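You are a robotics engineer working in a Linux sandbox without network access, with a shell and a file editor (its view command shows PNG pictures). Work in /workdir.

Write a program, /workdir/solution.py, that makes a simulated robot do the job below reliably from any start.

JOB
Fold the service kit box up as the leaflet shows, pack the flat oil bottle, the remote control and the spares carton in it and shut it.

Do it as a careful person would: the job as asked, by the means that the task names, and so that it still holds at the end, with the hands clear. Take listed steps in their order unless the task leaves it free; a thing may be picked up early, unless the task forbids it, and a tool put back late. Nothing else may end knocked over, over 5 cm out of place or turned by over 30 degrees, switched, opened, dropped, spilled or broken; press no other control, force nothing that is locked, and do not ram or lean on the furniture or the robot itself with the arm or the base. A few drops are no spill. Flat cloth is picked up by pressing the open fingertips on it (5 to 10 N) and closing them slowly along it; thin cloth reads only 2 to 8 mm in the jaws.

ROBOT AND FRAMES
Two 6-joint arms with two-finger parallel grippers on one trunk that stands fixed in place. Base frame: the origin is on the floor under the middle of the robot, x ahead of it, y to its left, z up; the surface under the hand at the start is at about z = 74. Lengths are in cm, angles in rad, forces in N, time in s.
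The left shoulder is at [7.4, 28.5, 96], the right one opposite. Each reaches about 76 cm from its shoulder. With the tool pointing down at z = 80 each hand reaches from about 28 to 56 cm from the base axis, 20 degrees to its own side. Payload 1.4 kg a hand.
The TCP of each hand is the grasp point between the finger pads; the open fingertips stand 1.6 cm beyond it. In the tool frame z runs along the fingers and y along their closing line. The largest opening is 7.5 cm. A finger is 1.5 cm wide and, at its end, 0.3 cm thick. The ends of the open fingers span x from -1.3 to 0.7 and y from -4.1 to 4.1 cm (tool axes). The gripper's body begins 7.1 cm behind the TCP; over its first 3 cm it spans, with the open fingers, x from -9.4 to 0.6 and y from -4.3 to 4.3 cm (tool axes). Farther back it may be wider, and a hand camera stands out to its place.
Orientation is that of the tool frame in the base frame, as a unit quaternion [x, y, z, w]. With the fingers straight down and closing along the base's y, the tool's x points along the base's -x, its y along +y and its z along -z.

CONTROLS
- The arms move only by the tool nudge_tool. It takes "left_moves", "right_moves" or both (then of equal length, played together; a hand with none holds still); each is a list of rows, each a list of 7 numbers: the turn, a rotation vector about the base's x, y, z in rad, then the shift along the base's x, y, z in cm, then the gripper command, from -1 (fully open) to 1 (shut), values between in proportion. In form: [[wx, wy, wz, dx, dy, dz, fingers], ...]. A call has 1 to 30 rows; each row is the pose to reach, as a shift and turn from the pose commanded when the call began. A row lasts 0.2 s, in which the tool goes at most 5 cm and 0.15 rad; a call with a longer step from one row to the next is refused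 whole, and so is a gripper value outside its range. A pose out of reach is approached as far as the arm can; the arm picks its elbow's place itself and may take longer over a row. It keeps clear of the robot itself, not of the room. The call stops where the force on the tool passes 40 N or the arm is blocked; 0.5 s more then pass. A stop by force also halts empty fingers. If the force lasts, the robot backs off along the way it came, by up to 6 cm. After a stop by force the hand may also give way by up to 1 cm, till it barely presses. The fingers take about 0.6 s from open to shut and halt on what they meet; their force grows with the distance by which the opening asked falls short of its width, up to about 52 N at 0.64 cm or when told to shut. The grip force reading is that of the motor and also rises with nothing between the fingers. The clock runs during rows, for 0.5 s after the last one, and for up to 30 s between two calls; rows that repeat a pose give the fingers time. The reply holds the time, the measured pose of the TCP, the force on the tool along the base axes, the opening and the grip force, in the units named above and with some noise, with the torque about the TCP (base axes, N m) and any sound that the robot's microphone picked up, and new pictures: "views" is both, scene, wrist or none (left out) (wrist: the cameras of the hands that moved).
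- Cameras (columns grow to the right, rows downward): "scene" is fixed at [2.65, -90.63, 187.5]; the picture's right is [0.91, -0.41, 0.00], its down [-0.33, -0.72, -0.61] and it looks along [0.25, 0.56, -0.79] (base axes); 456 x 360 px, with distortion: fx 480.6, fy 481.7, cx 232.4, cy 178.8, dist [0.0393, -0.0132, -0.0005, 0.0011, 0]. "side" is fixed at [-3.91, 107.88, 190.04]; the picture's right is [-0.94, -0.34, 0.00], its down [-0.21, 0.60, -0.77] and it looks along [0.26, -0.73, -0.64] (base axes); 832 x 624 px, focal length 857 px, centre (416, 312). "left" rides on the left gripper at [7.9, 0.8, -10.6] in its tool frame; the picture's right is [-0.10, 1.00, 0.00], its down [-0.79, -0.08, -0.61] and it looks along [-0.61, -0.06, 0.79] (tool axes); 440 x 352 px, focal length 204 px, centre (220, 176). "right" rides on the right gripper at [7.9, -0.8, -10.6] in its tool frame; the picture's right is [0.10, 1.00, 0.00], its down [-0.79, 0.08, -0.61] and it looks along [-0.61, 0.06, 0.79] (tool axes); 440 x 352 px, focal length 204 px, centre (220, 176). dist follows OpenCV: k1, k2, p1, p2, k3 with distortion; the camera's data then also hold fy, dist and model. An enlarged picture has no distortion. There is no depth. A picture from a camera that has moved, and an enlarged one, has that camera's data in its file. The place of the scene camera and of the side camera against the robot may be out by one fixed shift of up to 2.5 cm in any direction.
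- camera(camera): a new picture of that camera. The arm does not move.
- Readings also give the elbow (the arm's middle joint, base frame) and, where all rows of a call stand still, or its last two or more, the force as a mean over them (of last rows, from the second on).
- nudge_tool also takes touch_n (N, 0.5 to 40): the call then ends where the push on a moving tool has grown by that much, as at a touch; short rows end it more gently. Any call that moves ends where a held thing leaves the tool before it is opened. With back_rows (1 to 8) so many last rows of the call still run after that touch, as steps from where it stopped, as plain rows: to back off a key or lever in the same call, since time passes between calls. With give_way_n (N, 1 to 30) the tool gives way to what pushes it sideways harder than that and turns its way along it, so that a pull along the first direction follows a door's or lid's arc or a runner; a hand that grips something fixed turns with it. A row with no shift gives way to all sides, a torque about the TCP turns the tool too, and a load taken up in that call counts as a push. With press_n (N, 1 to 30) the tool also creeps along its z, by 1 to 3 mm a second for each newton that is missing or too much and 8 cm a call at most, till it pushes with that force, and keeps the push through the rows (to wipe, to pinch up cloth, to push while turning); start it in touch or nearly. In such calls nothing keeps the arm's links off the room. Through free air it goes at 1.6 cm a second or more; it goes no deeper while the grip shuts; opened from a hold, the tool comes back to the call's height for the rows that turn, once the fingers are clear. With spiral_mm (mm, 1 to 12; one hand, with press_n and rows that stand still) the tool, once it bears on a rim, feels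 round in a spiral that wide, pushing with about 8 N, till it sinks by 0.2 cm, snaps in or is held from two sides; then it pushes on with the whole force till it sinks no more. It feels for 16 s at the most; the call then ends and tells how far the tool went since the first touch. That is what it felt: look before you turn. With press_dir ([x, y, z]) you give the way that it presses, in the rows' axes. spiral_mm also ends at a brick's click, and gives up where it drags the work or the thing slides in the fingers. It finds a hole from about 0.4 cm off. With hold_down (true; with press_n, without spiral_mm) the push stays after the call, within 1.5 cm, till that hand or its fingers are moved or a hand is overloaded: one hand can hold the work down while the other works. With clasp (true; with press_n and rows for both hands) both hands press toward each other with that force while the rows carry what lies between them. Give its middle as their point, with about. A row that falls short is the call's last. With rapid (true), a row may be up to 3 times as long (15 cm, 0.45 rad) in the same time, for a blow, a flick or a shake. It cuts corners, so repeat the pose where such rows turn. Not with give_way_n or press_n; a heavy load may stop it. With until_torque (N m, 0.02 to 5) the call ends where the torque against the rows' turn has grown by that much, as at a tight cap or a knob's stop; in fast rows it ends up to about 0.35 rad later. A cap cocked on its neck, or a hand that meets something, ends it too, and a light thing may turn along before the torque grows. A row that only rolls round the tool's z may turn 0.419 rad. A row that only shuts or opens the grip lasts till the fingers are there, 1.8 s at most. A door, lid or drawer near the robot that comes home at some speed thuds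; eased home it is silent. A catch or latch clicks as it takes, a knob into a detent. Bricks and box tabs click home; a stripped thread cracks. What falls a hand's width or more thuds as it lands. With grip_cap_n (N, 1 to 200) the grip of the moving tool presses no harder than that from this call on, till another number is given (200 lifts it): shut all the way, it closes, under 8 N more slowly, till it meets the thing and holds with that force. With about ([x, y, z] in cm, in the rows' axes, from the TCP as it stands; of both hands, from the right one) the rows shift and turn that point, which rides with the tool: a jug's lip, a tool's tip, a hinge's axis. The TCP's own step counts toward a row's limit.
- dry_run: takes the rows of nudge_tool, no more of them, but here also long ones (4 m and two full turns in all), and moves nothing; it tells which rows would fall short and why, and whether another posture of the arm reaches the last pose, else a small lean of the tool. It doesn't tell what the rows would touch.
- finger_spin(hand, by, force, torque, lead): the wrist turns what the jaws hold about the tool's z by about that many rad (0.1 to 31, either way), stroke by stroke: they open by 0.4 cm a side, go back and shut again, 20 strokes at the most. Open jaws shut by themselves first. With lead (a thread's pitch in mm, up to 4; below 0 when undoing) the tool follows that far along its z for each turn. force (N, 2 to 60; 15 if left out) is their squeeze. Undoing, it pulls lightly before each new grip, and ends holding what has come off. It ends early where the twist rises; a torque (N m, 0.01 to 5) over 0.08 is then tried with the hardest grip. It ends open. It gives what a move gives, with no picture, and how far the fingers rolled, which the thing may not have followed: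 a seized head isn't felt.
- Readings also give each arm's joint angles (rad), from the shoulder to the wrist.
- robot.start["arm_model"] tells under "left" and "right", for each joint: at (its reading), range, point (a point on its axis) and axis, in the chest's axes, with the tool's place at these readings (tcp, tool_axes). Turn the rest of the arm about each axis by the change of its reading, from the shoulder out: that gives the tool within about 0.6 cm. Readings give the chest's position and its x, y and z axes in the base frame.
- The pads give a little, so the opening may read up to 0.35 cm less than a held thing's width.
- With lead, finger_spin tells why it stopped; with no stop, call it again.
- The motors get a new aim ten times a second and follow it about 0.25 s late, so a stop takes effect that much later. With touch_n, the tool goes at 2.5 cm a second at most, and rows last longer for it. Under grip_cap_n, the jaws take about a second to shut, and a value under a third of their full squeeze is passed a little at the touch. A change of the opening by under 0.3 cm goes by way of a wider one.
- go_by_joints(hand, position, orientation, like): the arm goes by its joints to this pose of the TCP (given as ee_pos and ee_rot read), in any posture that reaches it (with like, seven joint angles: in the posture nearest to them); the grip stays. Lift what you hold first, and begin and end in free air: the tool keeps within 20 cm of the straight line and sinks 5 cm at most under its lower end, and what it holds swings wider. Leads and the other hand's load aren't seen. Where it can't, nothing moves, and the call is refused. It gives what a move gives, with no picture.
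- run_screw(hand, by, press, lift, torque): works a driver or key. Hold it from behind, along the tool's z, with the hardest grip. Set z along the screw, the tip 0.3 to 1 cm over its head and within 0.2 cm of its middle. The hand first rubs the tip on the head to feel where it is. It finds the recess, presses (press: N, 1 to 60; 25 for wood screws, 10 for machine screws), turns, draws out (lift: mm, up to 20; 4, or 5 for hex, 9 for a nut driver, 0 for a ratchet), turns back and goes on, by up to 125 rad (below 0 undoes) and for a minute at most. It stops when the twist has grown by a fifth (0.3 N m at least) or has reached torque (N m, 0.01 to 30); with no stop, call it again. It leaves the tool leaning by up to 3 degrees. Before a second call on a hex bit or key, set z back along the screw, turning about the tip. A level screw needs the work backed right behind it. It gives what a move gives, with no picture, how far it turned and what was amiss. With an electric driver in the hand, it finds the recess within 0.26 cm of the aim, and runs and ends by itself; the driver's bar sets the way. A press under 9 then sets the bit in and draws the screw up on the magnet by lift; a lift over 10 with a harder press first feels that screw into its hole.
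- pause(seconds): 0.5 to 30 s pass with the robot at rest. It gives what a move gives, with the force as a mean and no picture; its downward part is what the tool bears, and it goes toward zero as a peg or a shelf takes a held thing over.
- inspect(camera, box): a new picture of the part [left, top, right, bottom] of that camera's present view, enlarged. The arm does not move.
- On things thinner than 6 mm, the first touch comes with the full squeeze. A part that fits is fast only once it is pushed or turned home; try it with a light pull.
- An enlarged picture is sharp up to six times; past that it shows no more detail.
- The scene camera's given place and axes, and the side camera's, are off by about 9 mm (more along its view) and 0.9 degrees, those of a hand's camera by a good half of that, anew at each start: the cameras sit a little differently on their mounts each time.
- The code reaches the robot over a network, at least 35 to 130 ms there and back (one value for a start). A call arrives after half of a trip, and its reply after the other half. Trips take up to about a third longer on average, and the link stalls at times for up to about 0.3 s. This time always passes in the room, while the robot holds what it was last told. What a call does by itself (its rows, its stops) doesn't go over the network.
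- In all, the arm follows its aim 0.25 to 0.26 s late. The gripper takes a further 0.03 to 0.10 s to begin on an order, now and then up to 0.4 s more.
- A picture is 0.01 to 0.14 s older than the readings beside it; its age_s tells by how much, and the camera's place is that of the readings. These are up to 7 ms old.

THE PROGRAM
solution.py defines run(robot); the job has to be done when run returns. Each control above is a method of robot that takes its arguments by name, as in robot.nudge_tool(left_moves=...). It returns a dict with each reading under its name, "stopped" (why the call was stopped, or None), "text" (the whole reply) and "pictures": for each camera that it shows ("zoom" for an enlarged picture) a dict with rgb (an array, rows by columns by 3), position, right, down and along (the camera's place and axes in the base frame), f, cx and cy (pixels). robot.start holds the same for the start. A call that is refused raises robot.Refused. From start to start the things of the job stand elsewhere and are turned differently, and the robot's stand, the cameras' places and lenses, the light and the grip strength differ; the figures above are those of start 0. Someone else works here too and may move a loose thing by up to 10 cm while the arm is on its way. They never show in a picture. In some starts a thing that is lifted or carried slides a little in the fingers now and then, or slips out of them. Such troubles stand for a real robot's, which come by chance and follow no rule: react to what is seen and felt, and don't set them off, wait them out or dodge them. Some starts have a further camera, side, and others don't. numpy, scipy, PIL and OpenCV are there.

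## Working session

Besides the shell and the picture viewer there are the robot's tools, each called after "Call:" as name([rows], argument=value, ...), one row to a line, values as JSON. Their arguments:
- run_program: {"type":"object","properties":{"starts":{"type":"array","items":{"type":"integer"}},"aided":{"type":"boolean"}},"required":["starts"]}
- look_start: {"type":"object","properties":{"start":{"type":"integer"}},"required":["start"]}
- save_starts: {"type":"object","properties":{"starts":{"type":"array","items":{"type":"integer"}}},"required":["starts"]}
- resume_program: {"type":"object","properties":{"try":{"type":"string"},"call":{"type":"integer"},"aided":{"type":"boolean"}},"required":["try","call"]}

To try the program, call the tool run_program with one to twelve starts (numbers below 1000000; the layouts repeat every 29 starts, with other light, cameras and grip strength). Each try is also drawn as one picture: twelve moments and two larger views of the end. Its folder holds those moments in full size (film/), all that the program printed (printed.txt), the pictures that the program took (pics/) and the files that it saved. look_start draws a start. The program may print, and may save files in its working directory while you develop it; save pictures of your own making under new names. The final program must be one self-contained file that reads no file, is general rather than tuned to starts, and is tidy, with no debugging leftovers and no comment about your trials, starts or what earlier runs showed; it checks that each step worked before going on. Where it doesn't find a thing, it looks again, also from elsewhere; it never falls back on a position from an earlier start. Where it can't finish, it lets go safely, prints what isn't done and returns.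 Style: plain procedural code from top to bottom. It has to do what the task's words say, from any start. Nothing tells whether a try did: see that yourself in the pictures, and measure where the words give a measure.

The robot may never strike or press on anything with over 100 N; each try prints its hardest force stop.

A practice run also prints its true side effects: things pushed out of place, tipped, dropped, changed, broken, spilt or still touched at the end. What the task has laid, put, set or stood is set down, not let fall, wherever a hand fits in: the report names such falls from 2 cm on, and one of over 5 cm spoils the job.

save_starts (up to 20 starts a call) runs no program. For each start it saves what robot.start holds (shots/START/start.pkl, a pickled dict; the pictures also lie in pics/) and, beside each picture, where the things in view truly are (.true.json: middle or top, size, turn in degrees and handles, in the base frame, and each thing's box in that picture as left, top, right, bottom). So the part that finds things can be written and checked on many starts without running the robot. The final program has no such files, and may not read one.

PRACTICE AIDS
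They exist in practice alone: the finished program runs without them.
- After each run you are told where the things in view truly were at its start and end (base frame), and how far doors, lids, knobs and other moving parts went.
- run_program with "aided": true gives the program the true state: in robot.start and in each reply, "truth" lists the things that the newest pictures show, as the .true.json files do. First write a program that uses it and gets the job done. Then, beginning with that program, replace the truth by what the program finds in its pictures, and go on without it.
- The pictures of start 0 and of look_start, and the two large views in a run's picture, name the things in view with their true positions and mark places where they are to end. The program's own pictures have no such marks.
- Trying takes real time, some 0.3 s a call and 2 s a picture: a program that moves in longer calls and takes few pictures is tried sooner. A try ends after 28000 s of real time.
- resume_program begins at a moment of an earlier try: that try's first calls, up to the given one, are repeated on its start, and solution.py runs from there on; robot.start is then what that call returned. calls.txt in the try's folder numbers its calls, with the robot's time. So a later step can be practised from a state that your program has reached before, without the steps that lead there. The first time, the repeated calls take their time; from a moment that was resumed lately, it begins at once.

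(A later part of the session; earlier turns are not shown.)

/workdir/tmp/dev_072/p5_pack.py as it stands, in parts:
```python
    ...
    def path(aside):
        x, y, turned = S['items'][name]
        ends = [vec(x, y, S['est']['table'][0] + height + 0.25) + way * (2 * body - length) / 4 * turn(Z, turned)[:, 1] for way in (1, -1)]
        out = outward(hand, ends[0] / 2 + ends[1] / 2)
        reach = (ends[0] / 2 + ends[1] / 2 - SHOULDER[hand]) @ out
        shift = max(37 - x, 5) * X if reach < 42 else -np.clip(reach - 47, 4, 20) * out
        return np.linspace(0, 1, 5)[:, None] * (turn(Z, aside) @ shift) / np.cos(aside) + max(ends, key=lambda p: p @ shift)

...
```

View /workdir/runs/072_start160/film.png

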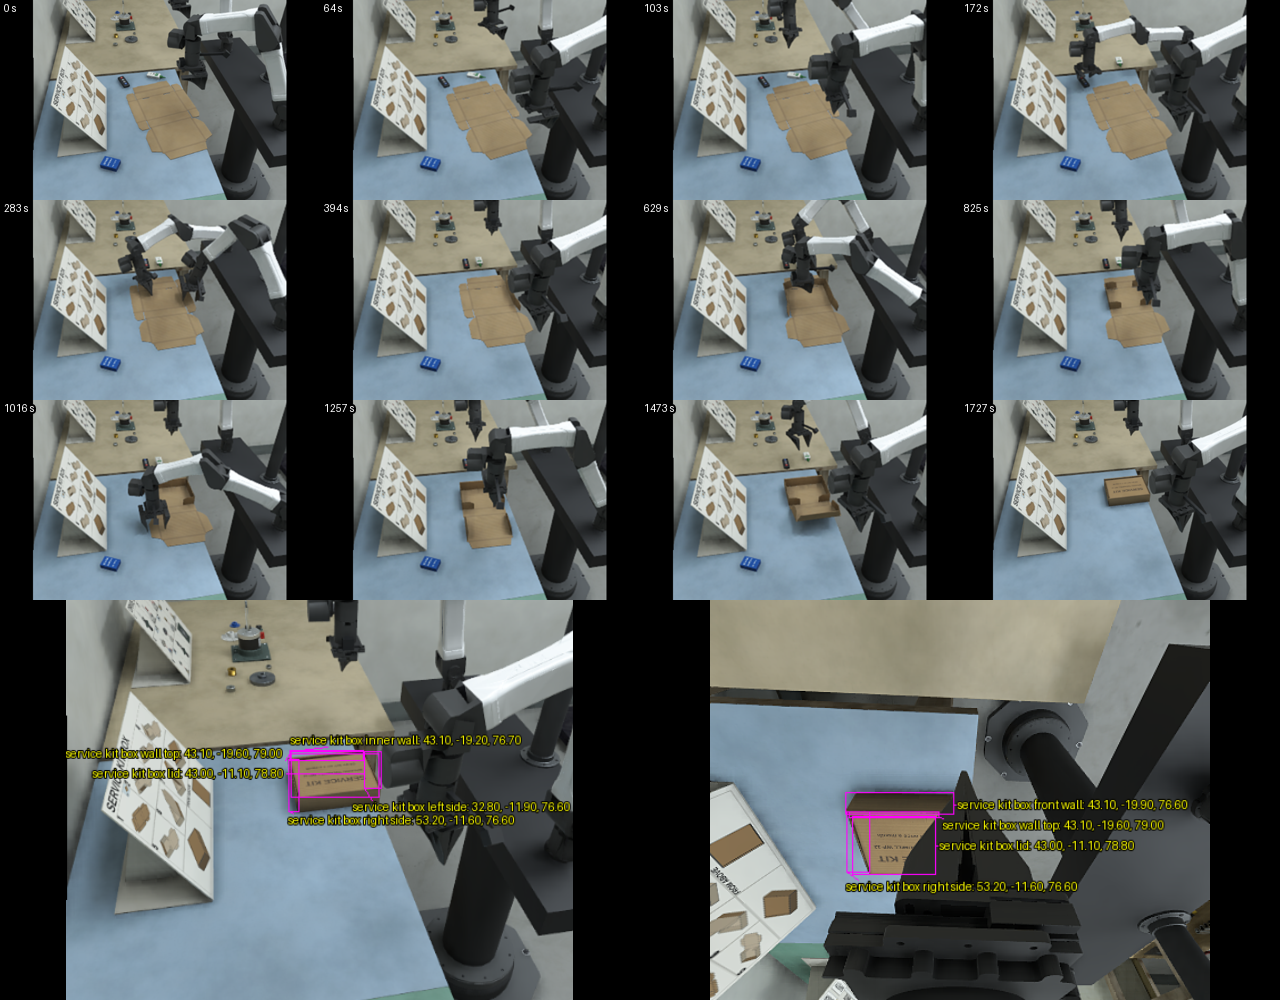

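View /workdir/runs/072_start165/film.png

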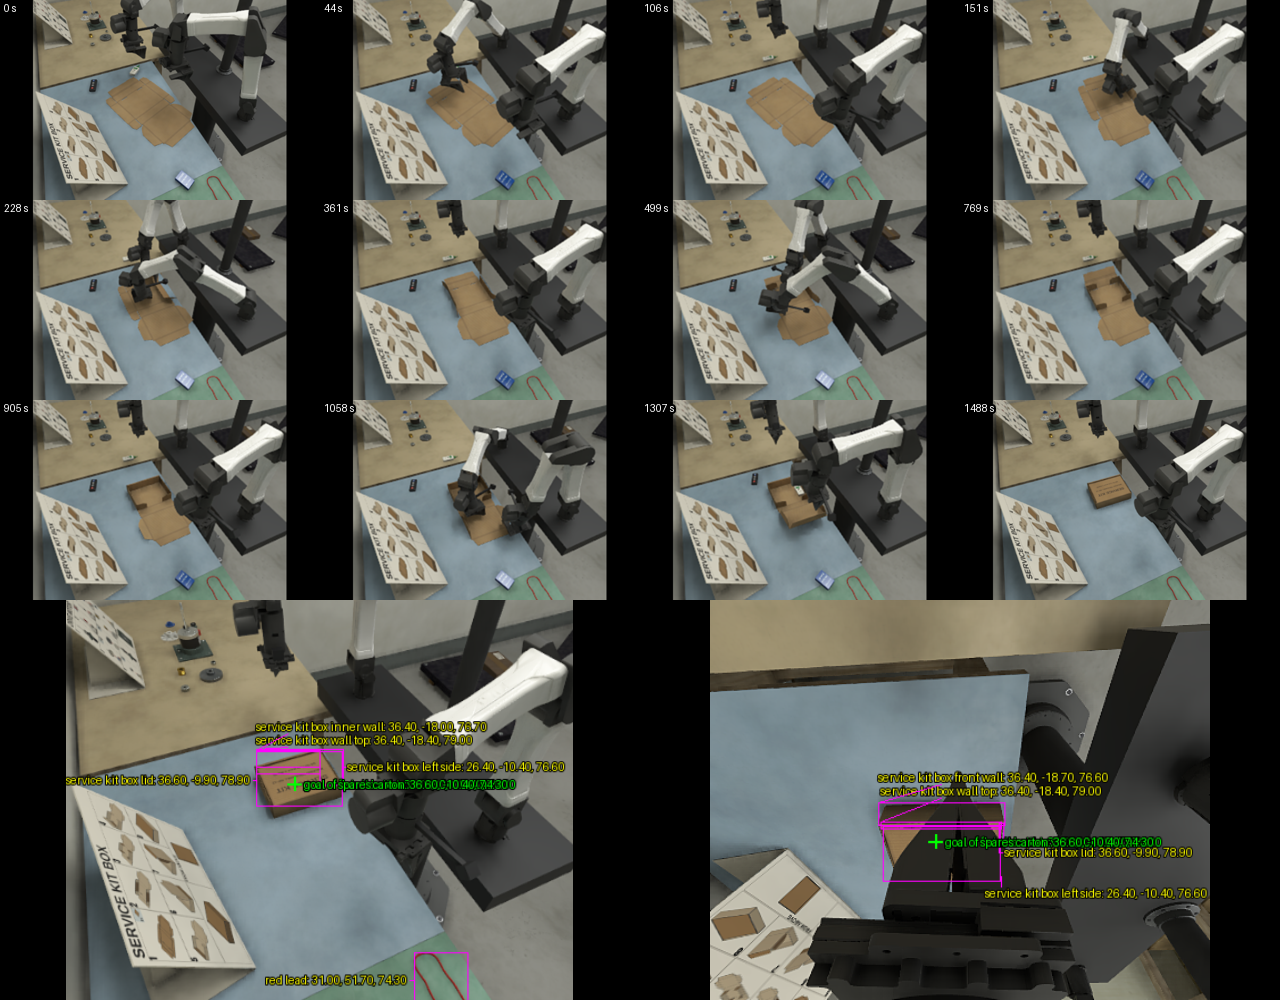

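View /workdir/runs/072_start168/film.png

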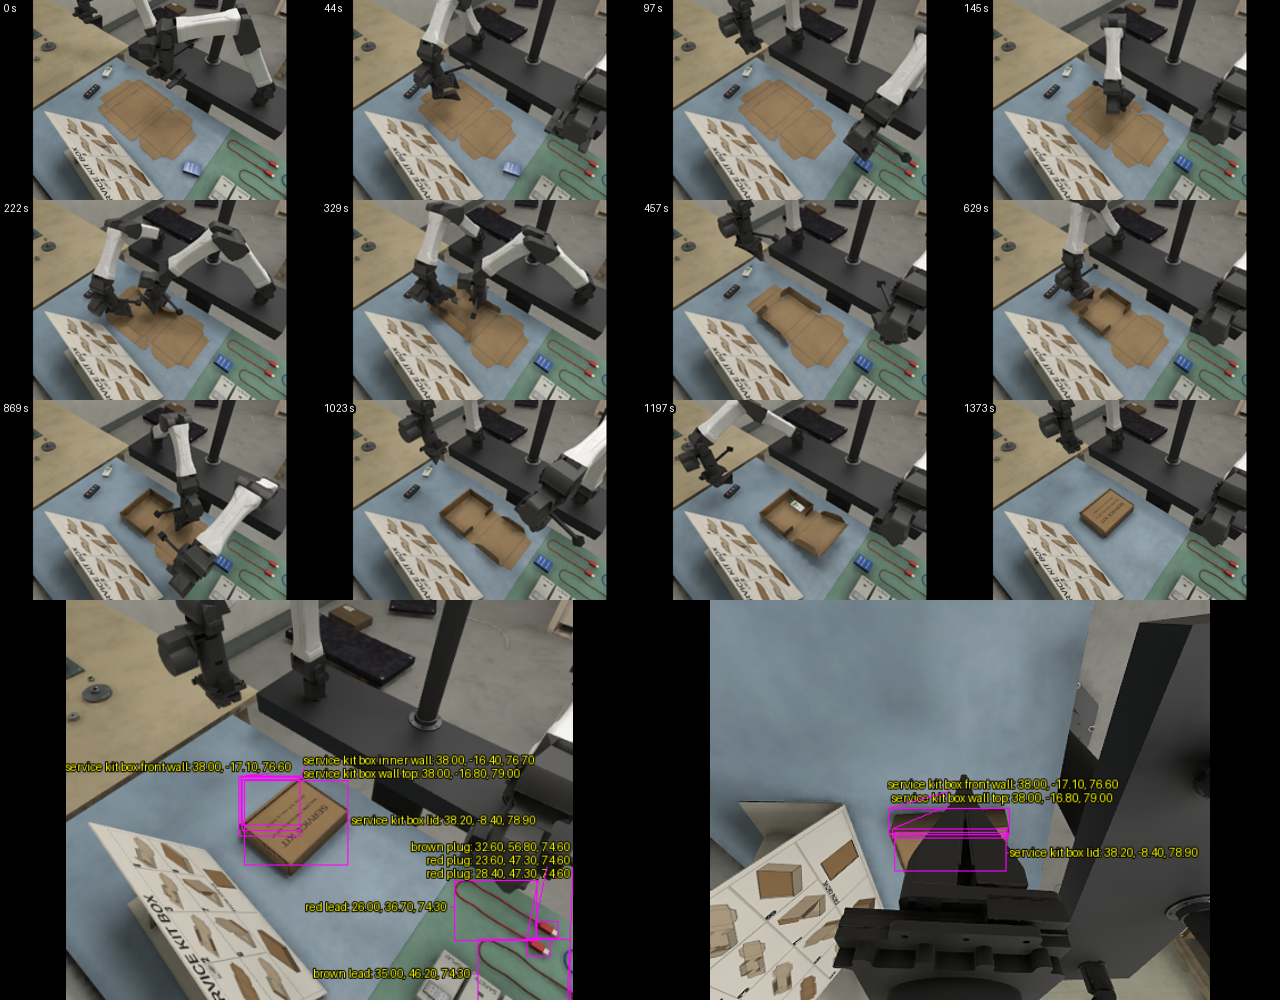

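```bash
cd /workdir && for s in 160 165 168; do echo "== $s"; tail -n 8 runs/072_start$s/printed.txt | cut -c1-200; ls runs/072_start$s/pics/*.png | wc -l; ls runs/072_start$s/pics/*.png | tail -n 24 | xargs -n1 basename | tr '\n' ' '; echo; done
python3 - <<'E'
import glob,os
from PIL import Image, ImageDraw
for s in (160,165,168):
    fs=sorted(glob.glob(f'/workdir/runs/072_start{s}/pics/*.png'), key=lambda p:(int(os.path.basename(p).split('_')[0]),p))[-20:]
    W,H=330,264
    im=Image.new('RGB',(W*5,H*4))
    for i,f in enumerate(fs):
        t=Image.open(f).convert('RGB').resize((W,H))
        ImageDraw.Draw(t).text((4,4),os.path.basename(f),fill=(255,255,0))
        im.paste(t,((i%5)*W,(i//5)*H))
    im.save(f'/workdir/tmp/last_{s}.png')
E
```

```text
== 160
Trying again, because the oil bottle slipped out of the fingers.
Trying again, because the two hands cannot reach the work together.
Trying again, because the fingers missed the oil bottle.
The box is folded, packed and shut.
127
638_right.png 642_right.png 643_right.png 644_right.png 657_right.png 659_left.png 659_right.png 662_right.png 663_right.png 674_right.png 676_left.png 676_right.png 679_left.png 680_left.png 684_left.png 687_left.png 687_right.png 689_left.png 690_left.png 703_left.png 705_left.png 705_right.png 745_left.png 745_right.png 
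== 165
The box is folded, packed and shut.
95
528_left.png 528_right.png 531_right.png 532_right.png 543_right.png 545_left.png 545_right.png 547_right.png 548_right.png 555_right.png 557_left.png 557_right.png 560_right.png 561_right.png 574_right.png 576_left.png 576_right.png 578_left.png 579_left.png 589_left.png 591_left.png 591_right.png 633_left.png 633_right.png 
== 168
The box is folded, packed and shut.
84
445_right.png 460_left.png 460_right.png 478_left.png 478_right.png 493_left.png 493_right.png 495_right.png 496_right.png 508_right.png 510_left.png 510_right.png 512_right.png 514_right.png 527_right.png 530_left.png 530_right.png 532_left.png 533_left.png 546_left.png 549_left.png 549_right.png 590_left.png 590_right.png 
```

```bash
cd /workdir && python3 - <<'E'
from PIL import Image, ImageDraw
rows={160:['703_left','705_left','705_right'],165:['589_left','591_left','591_right'],168:['546_left','549_left','549_right']}
im=Image.new('RGB',(440*3,352*3))
for r,(s,ns) in enumerate(rows.items()):
    for c,n in enumerate(ns):
        t=Image.open(f'runs/072_start{s}/pics/{n}.png').convert('RGB').resize((440,352))
        ImageDraw.Draw(t).text((4,4),f'{s} {n}',fill=(255,255,0))
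        im.paste(t,(c*440,r*352))
im.save('tmp/packed_check.png')
E
```

```text
(no output)
```

View /workdir/tmp/packed_check.png

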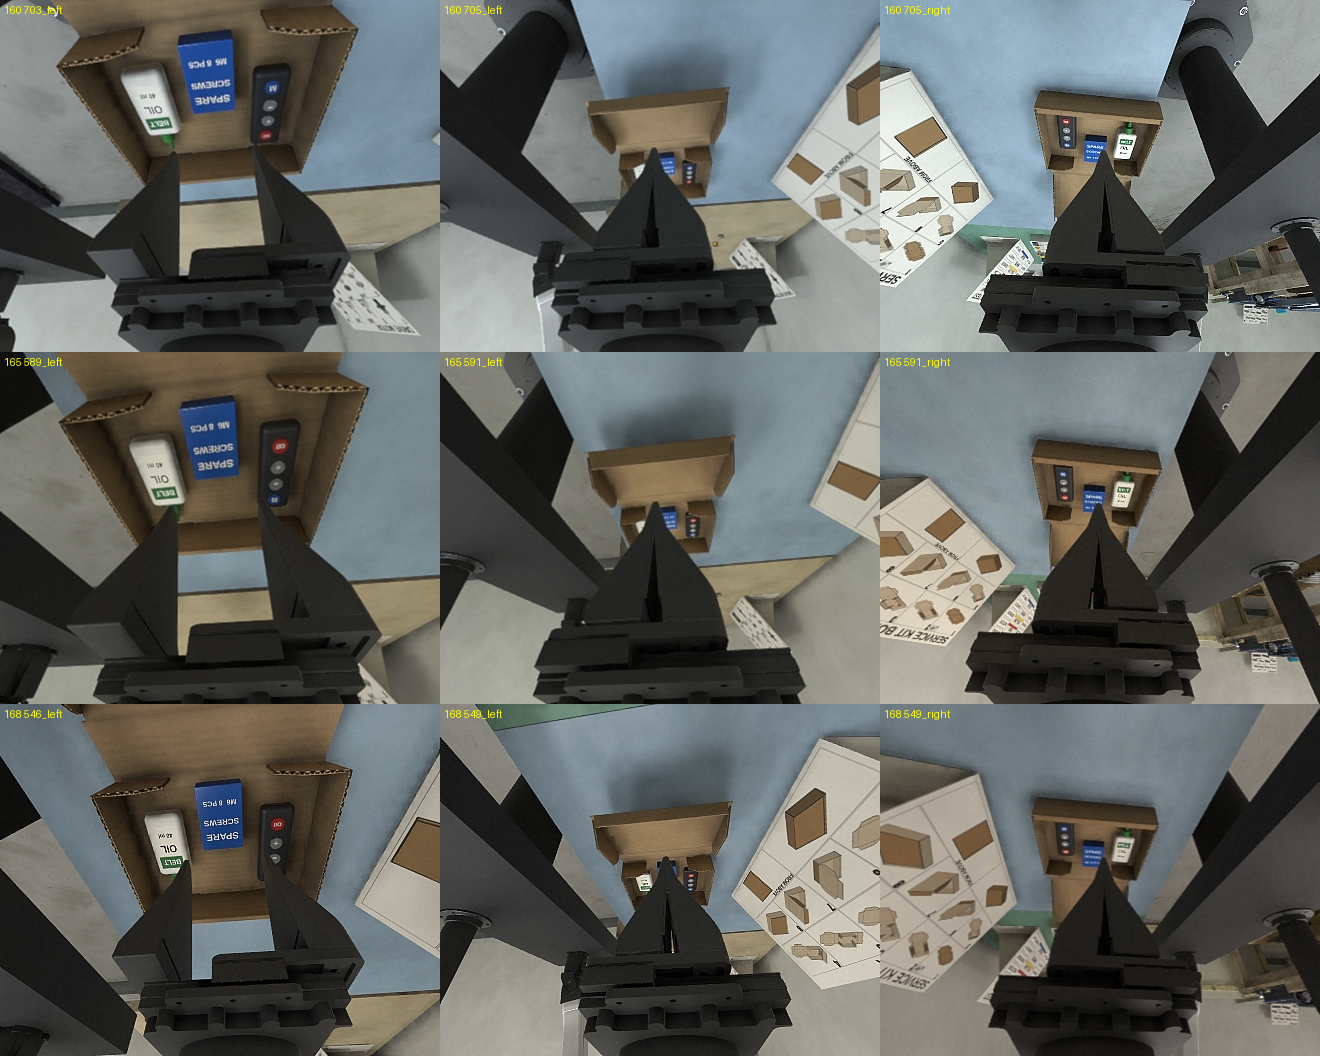

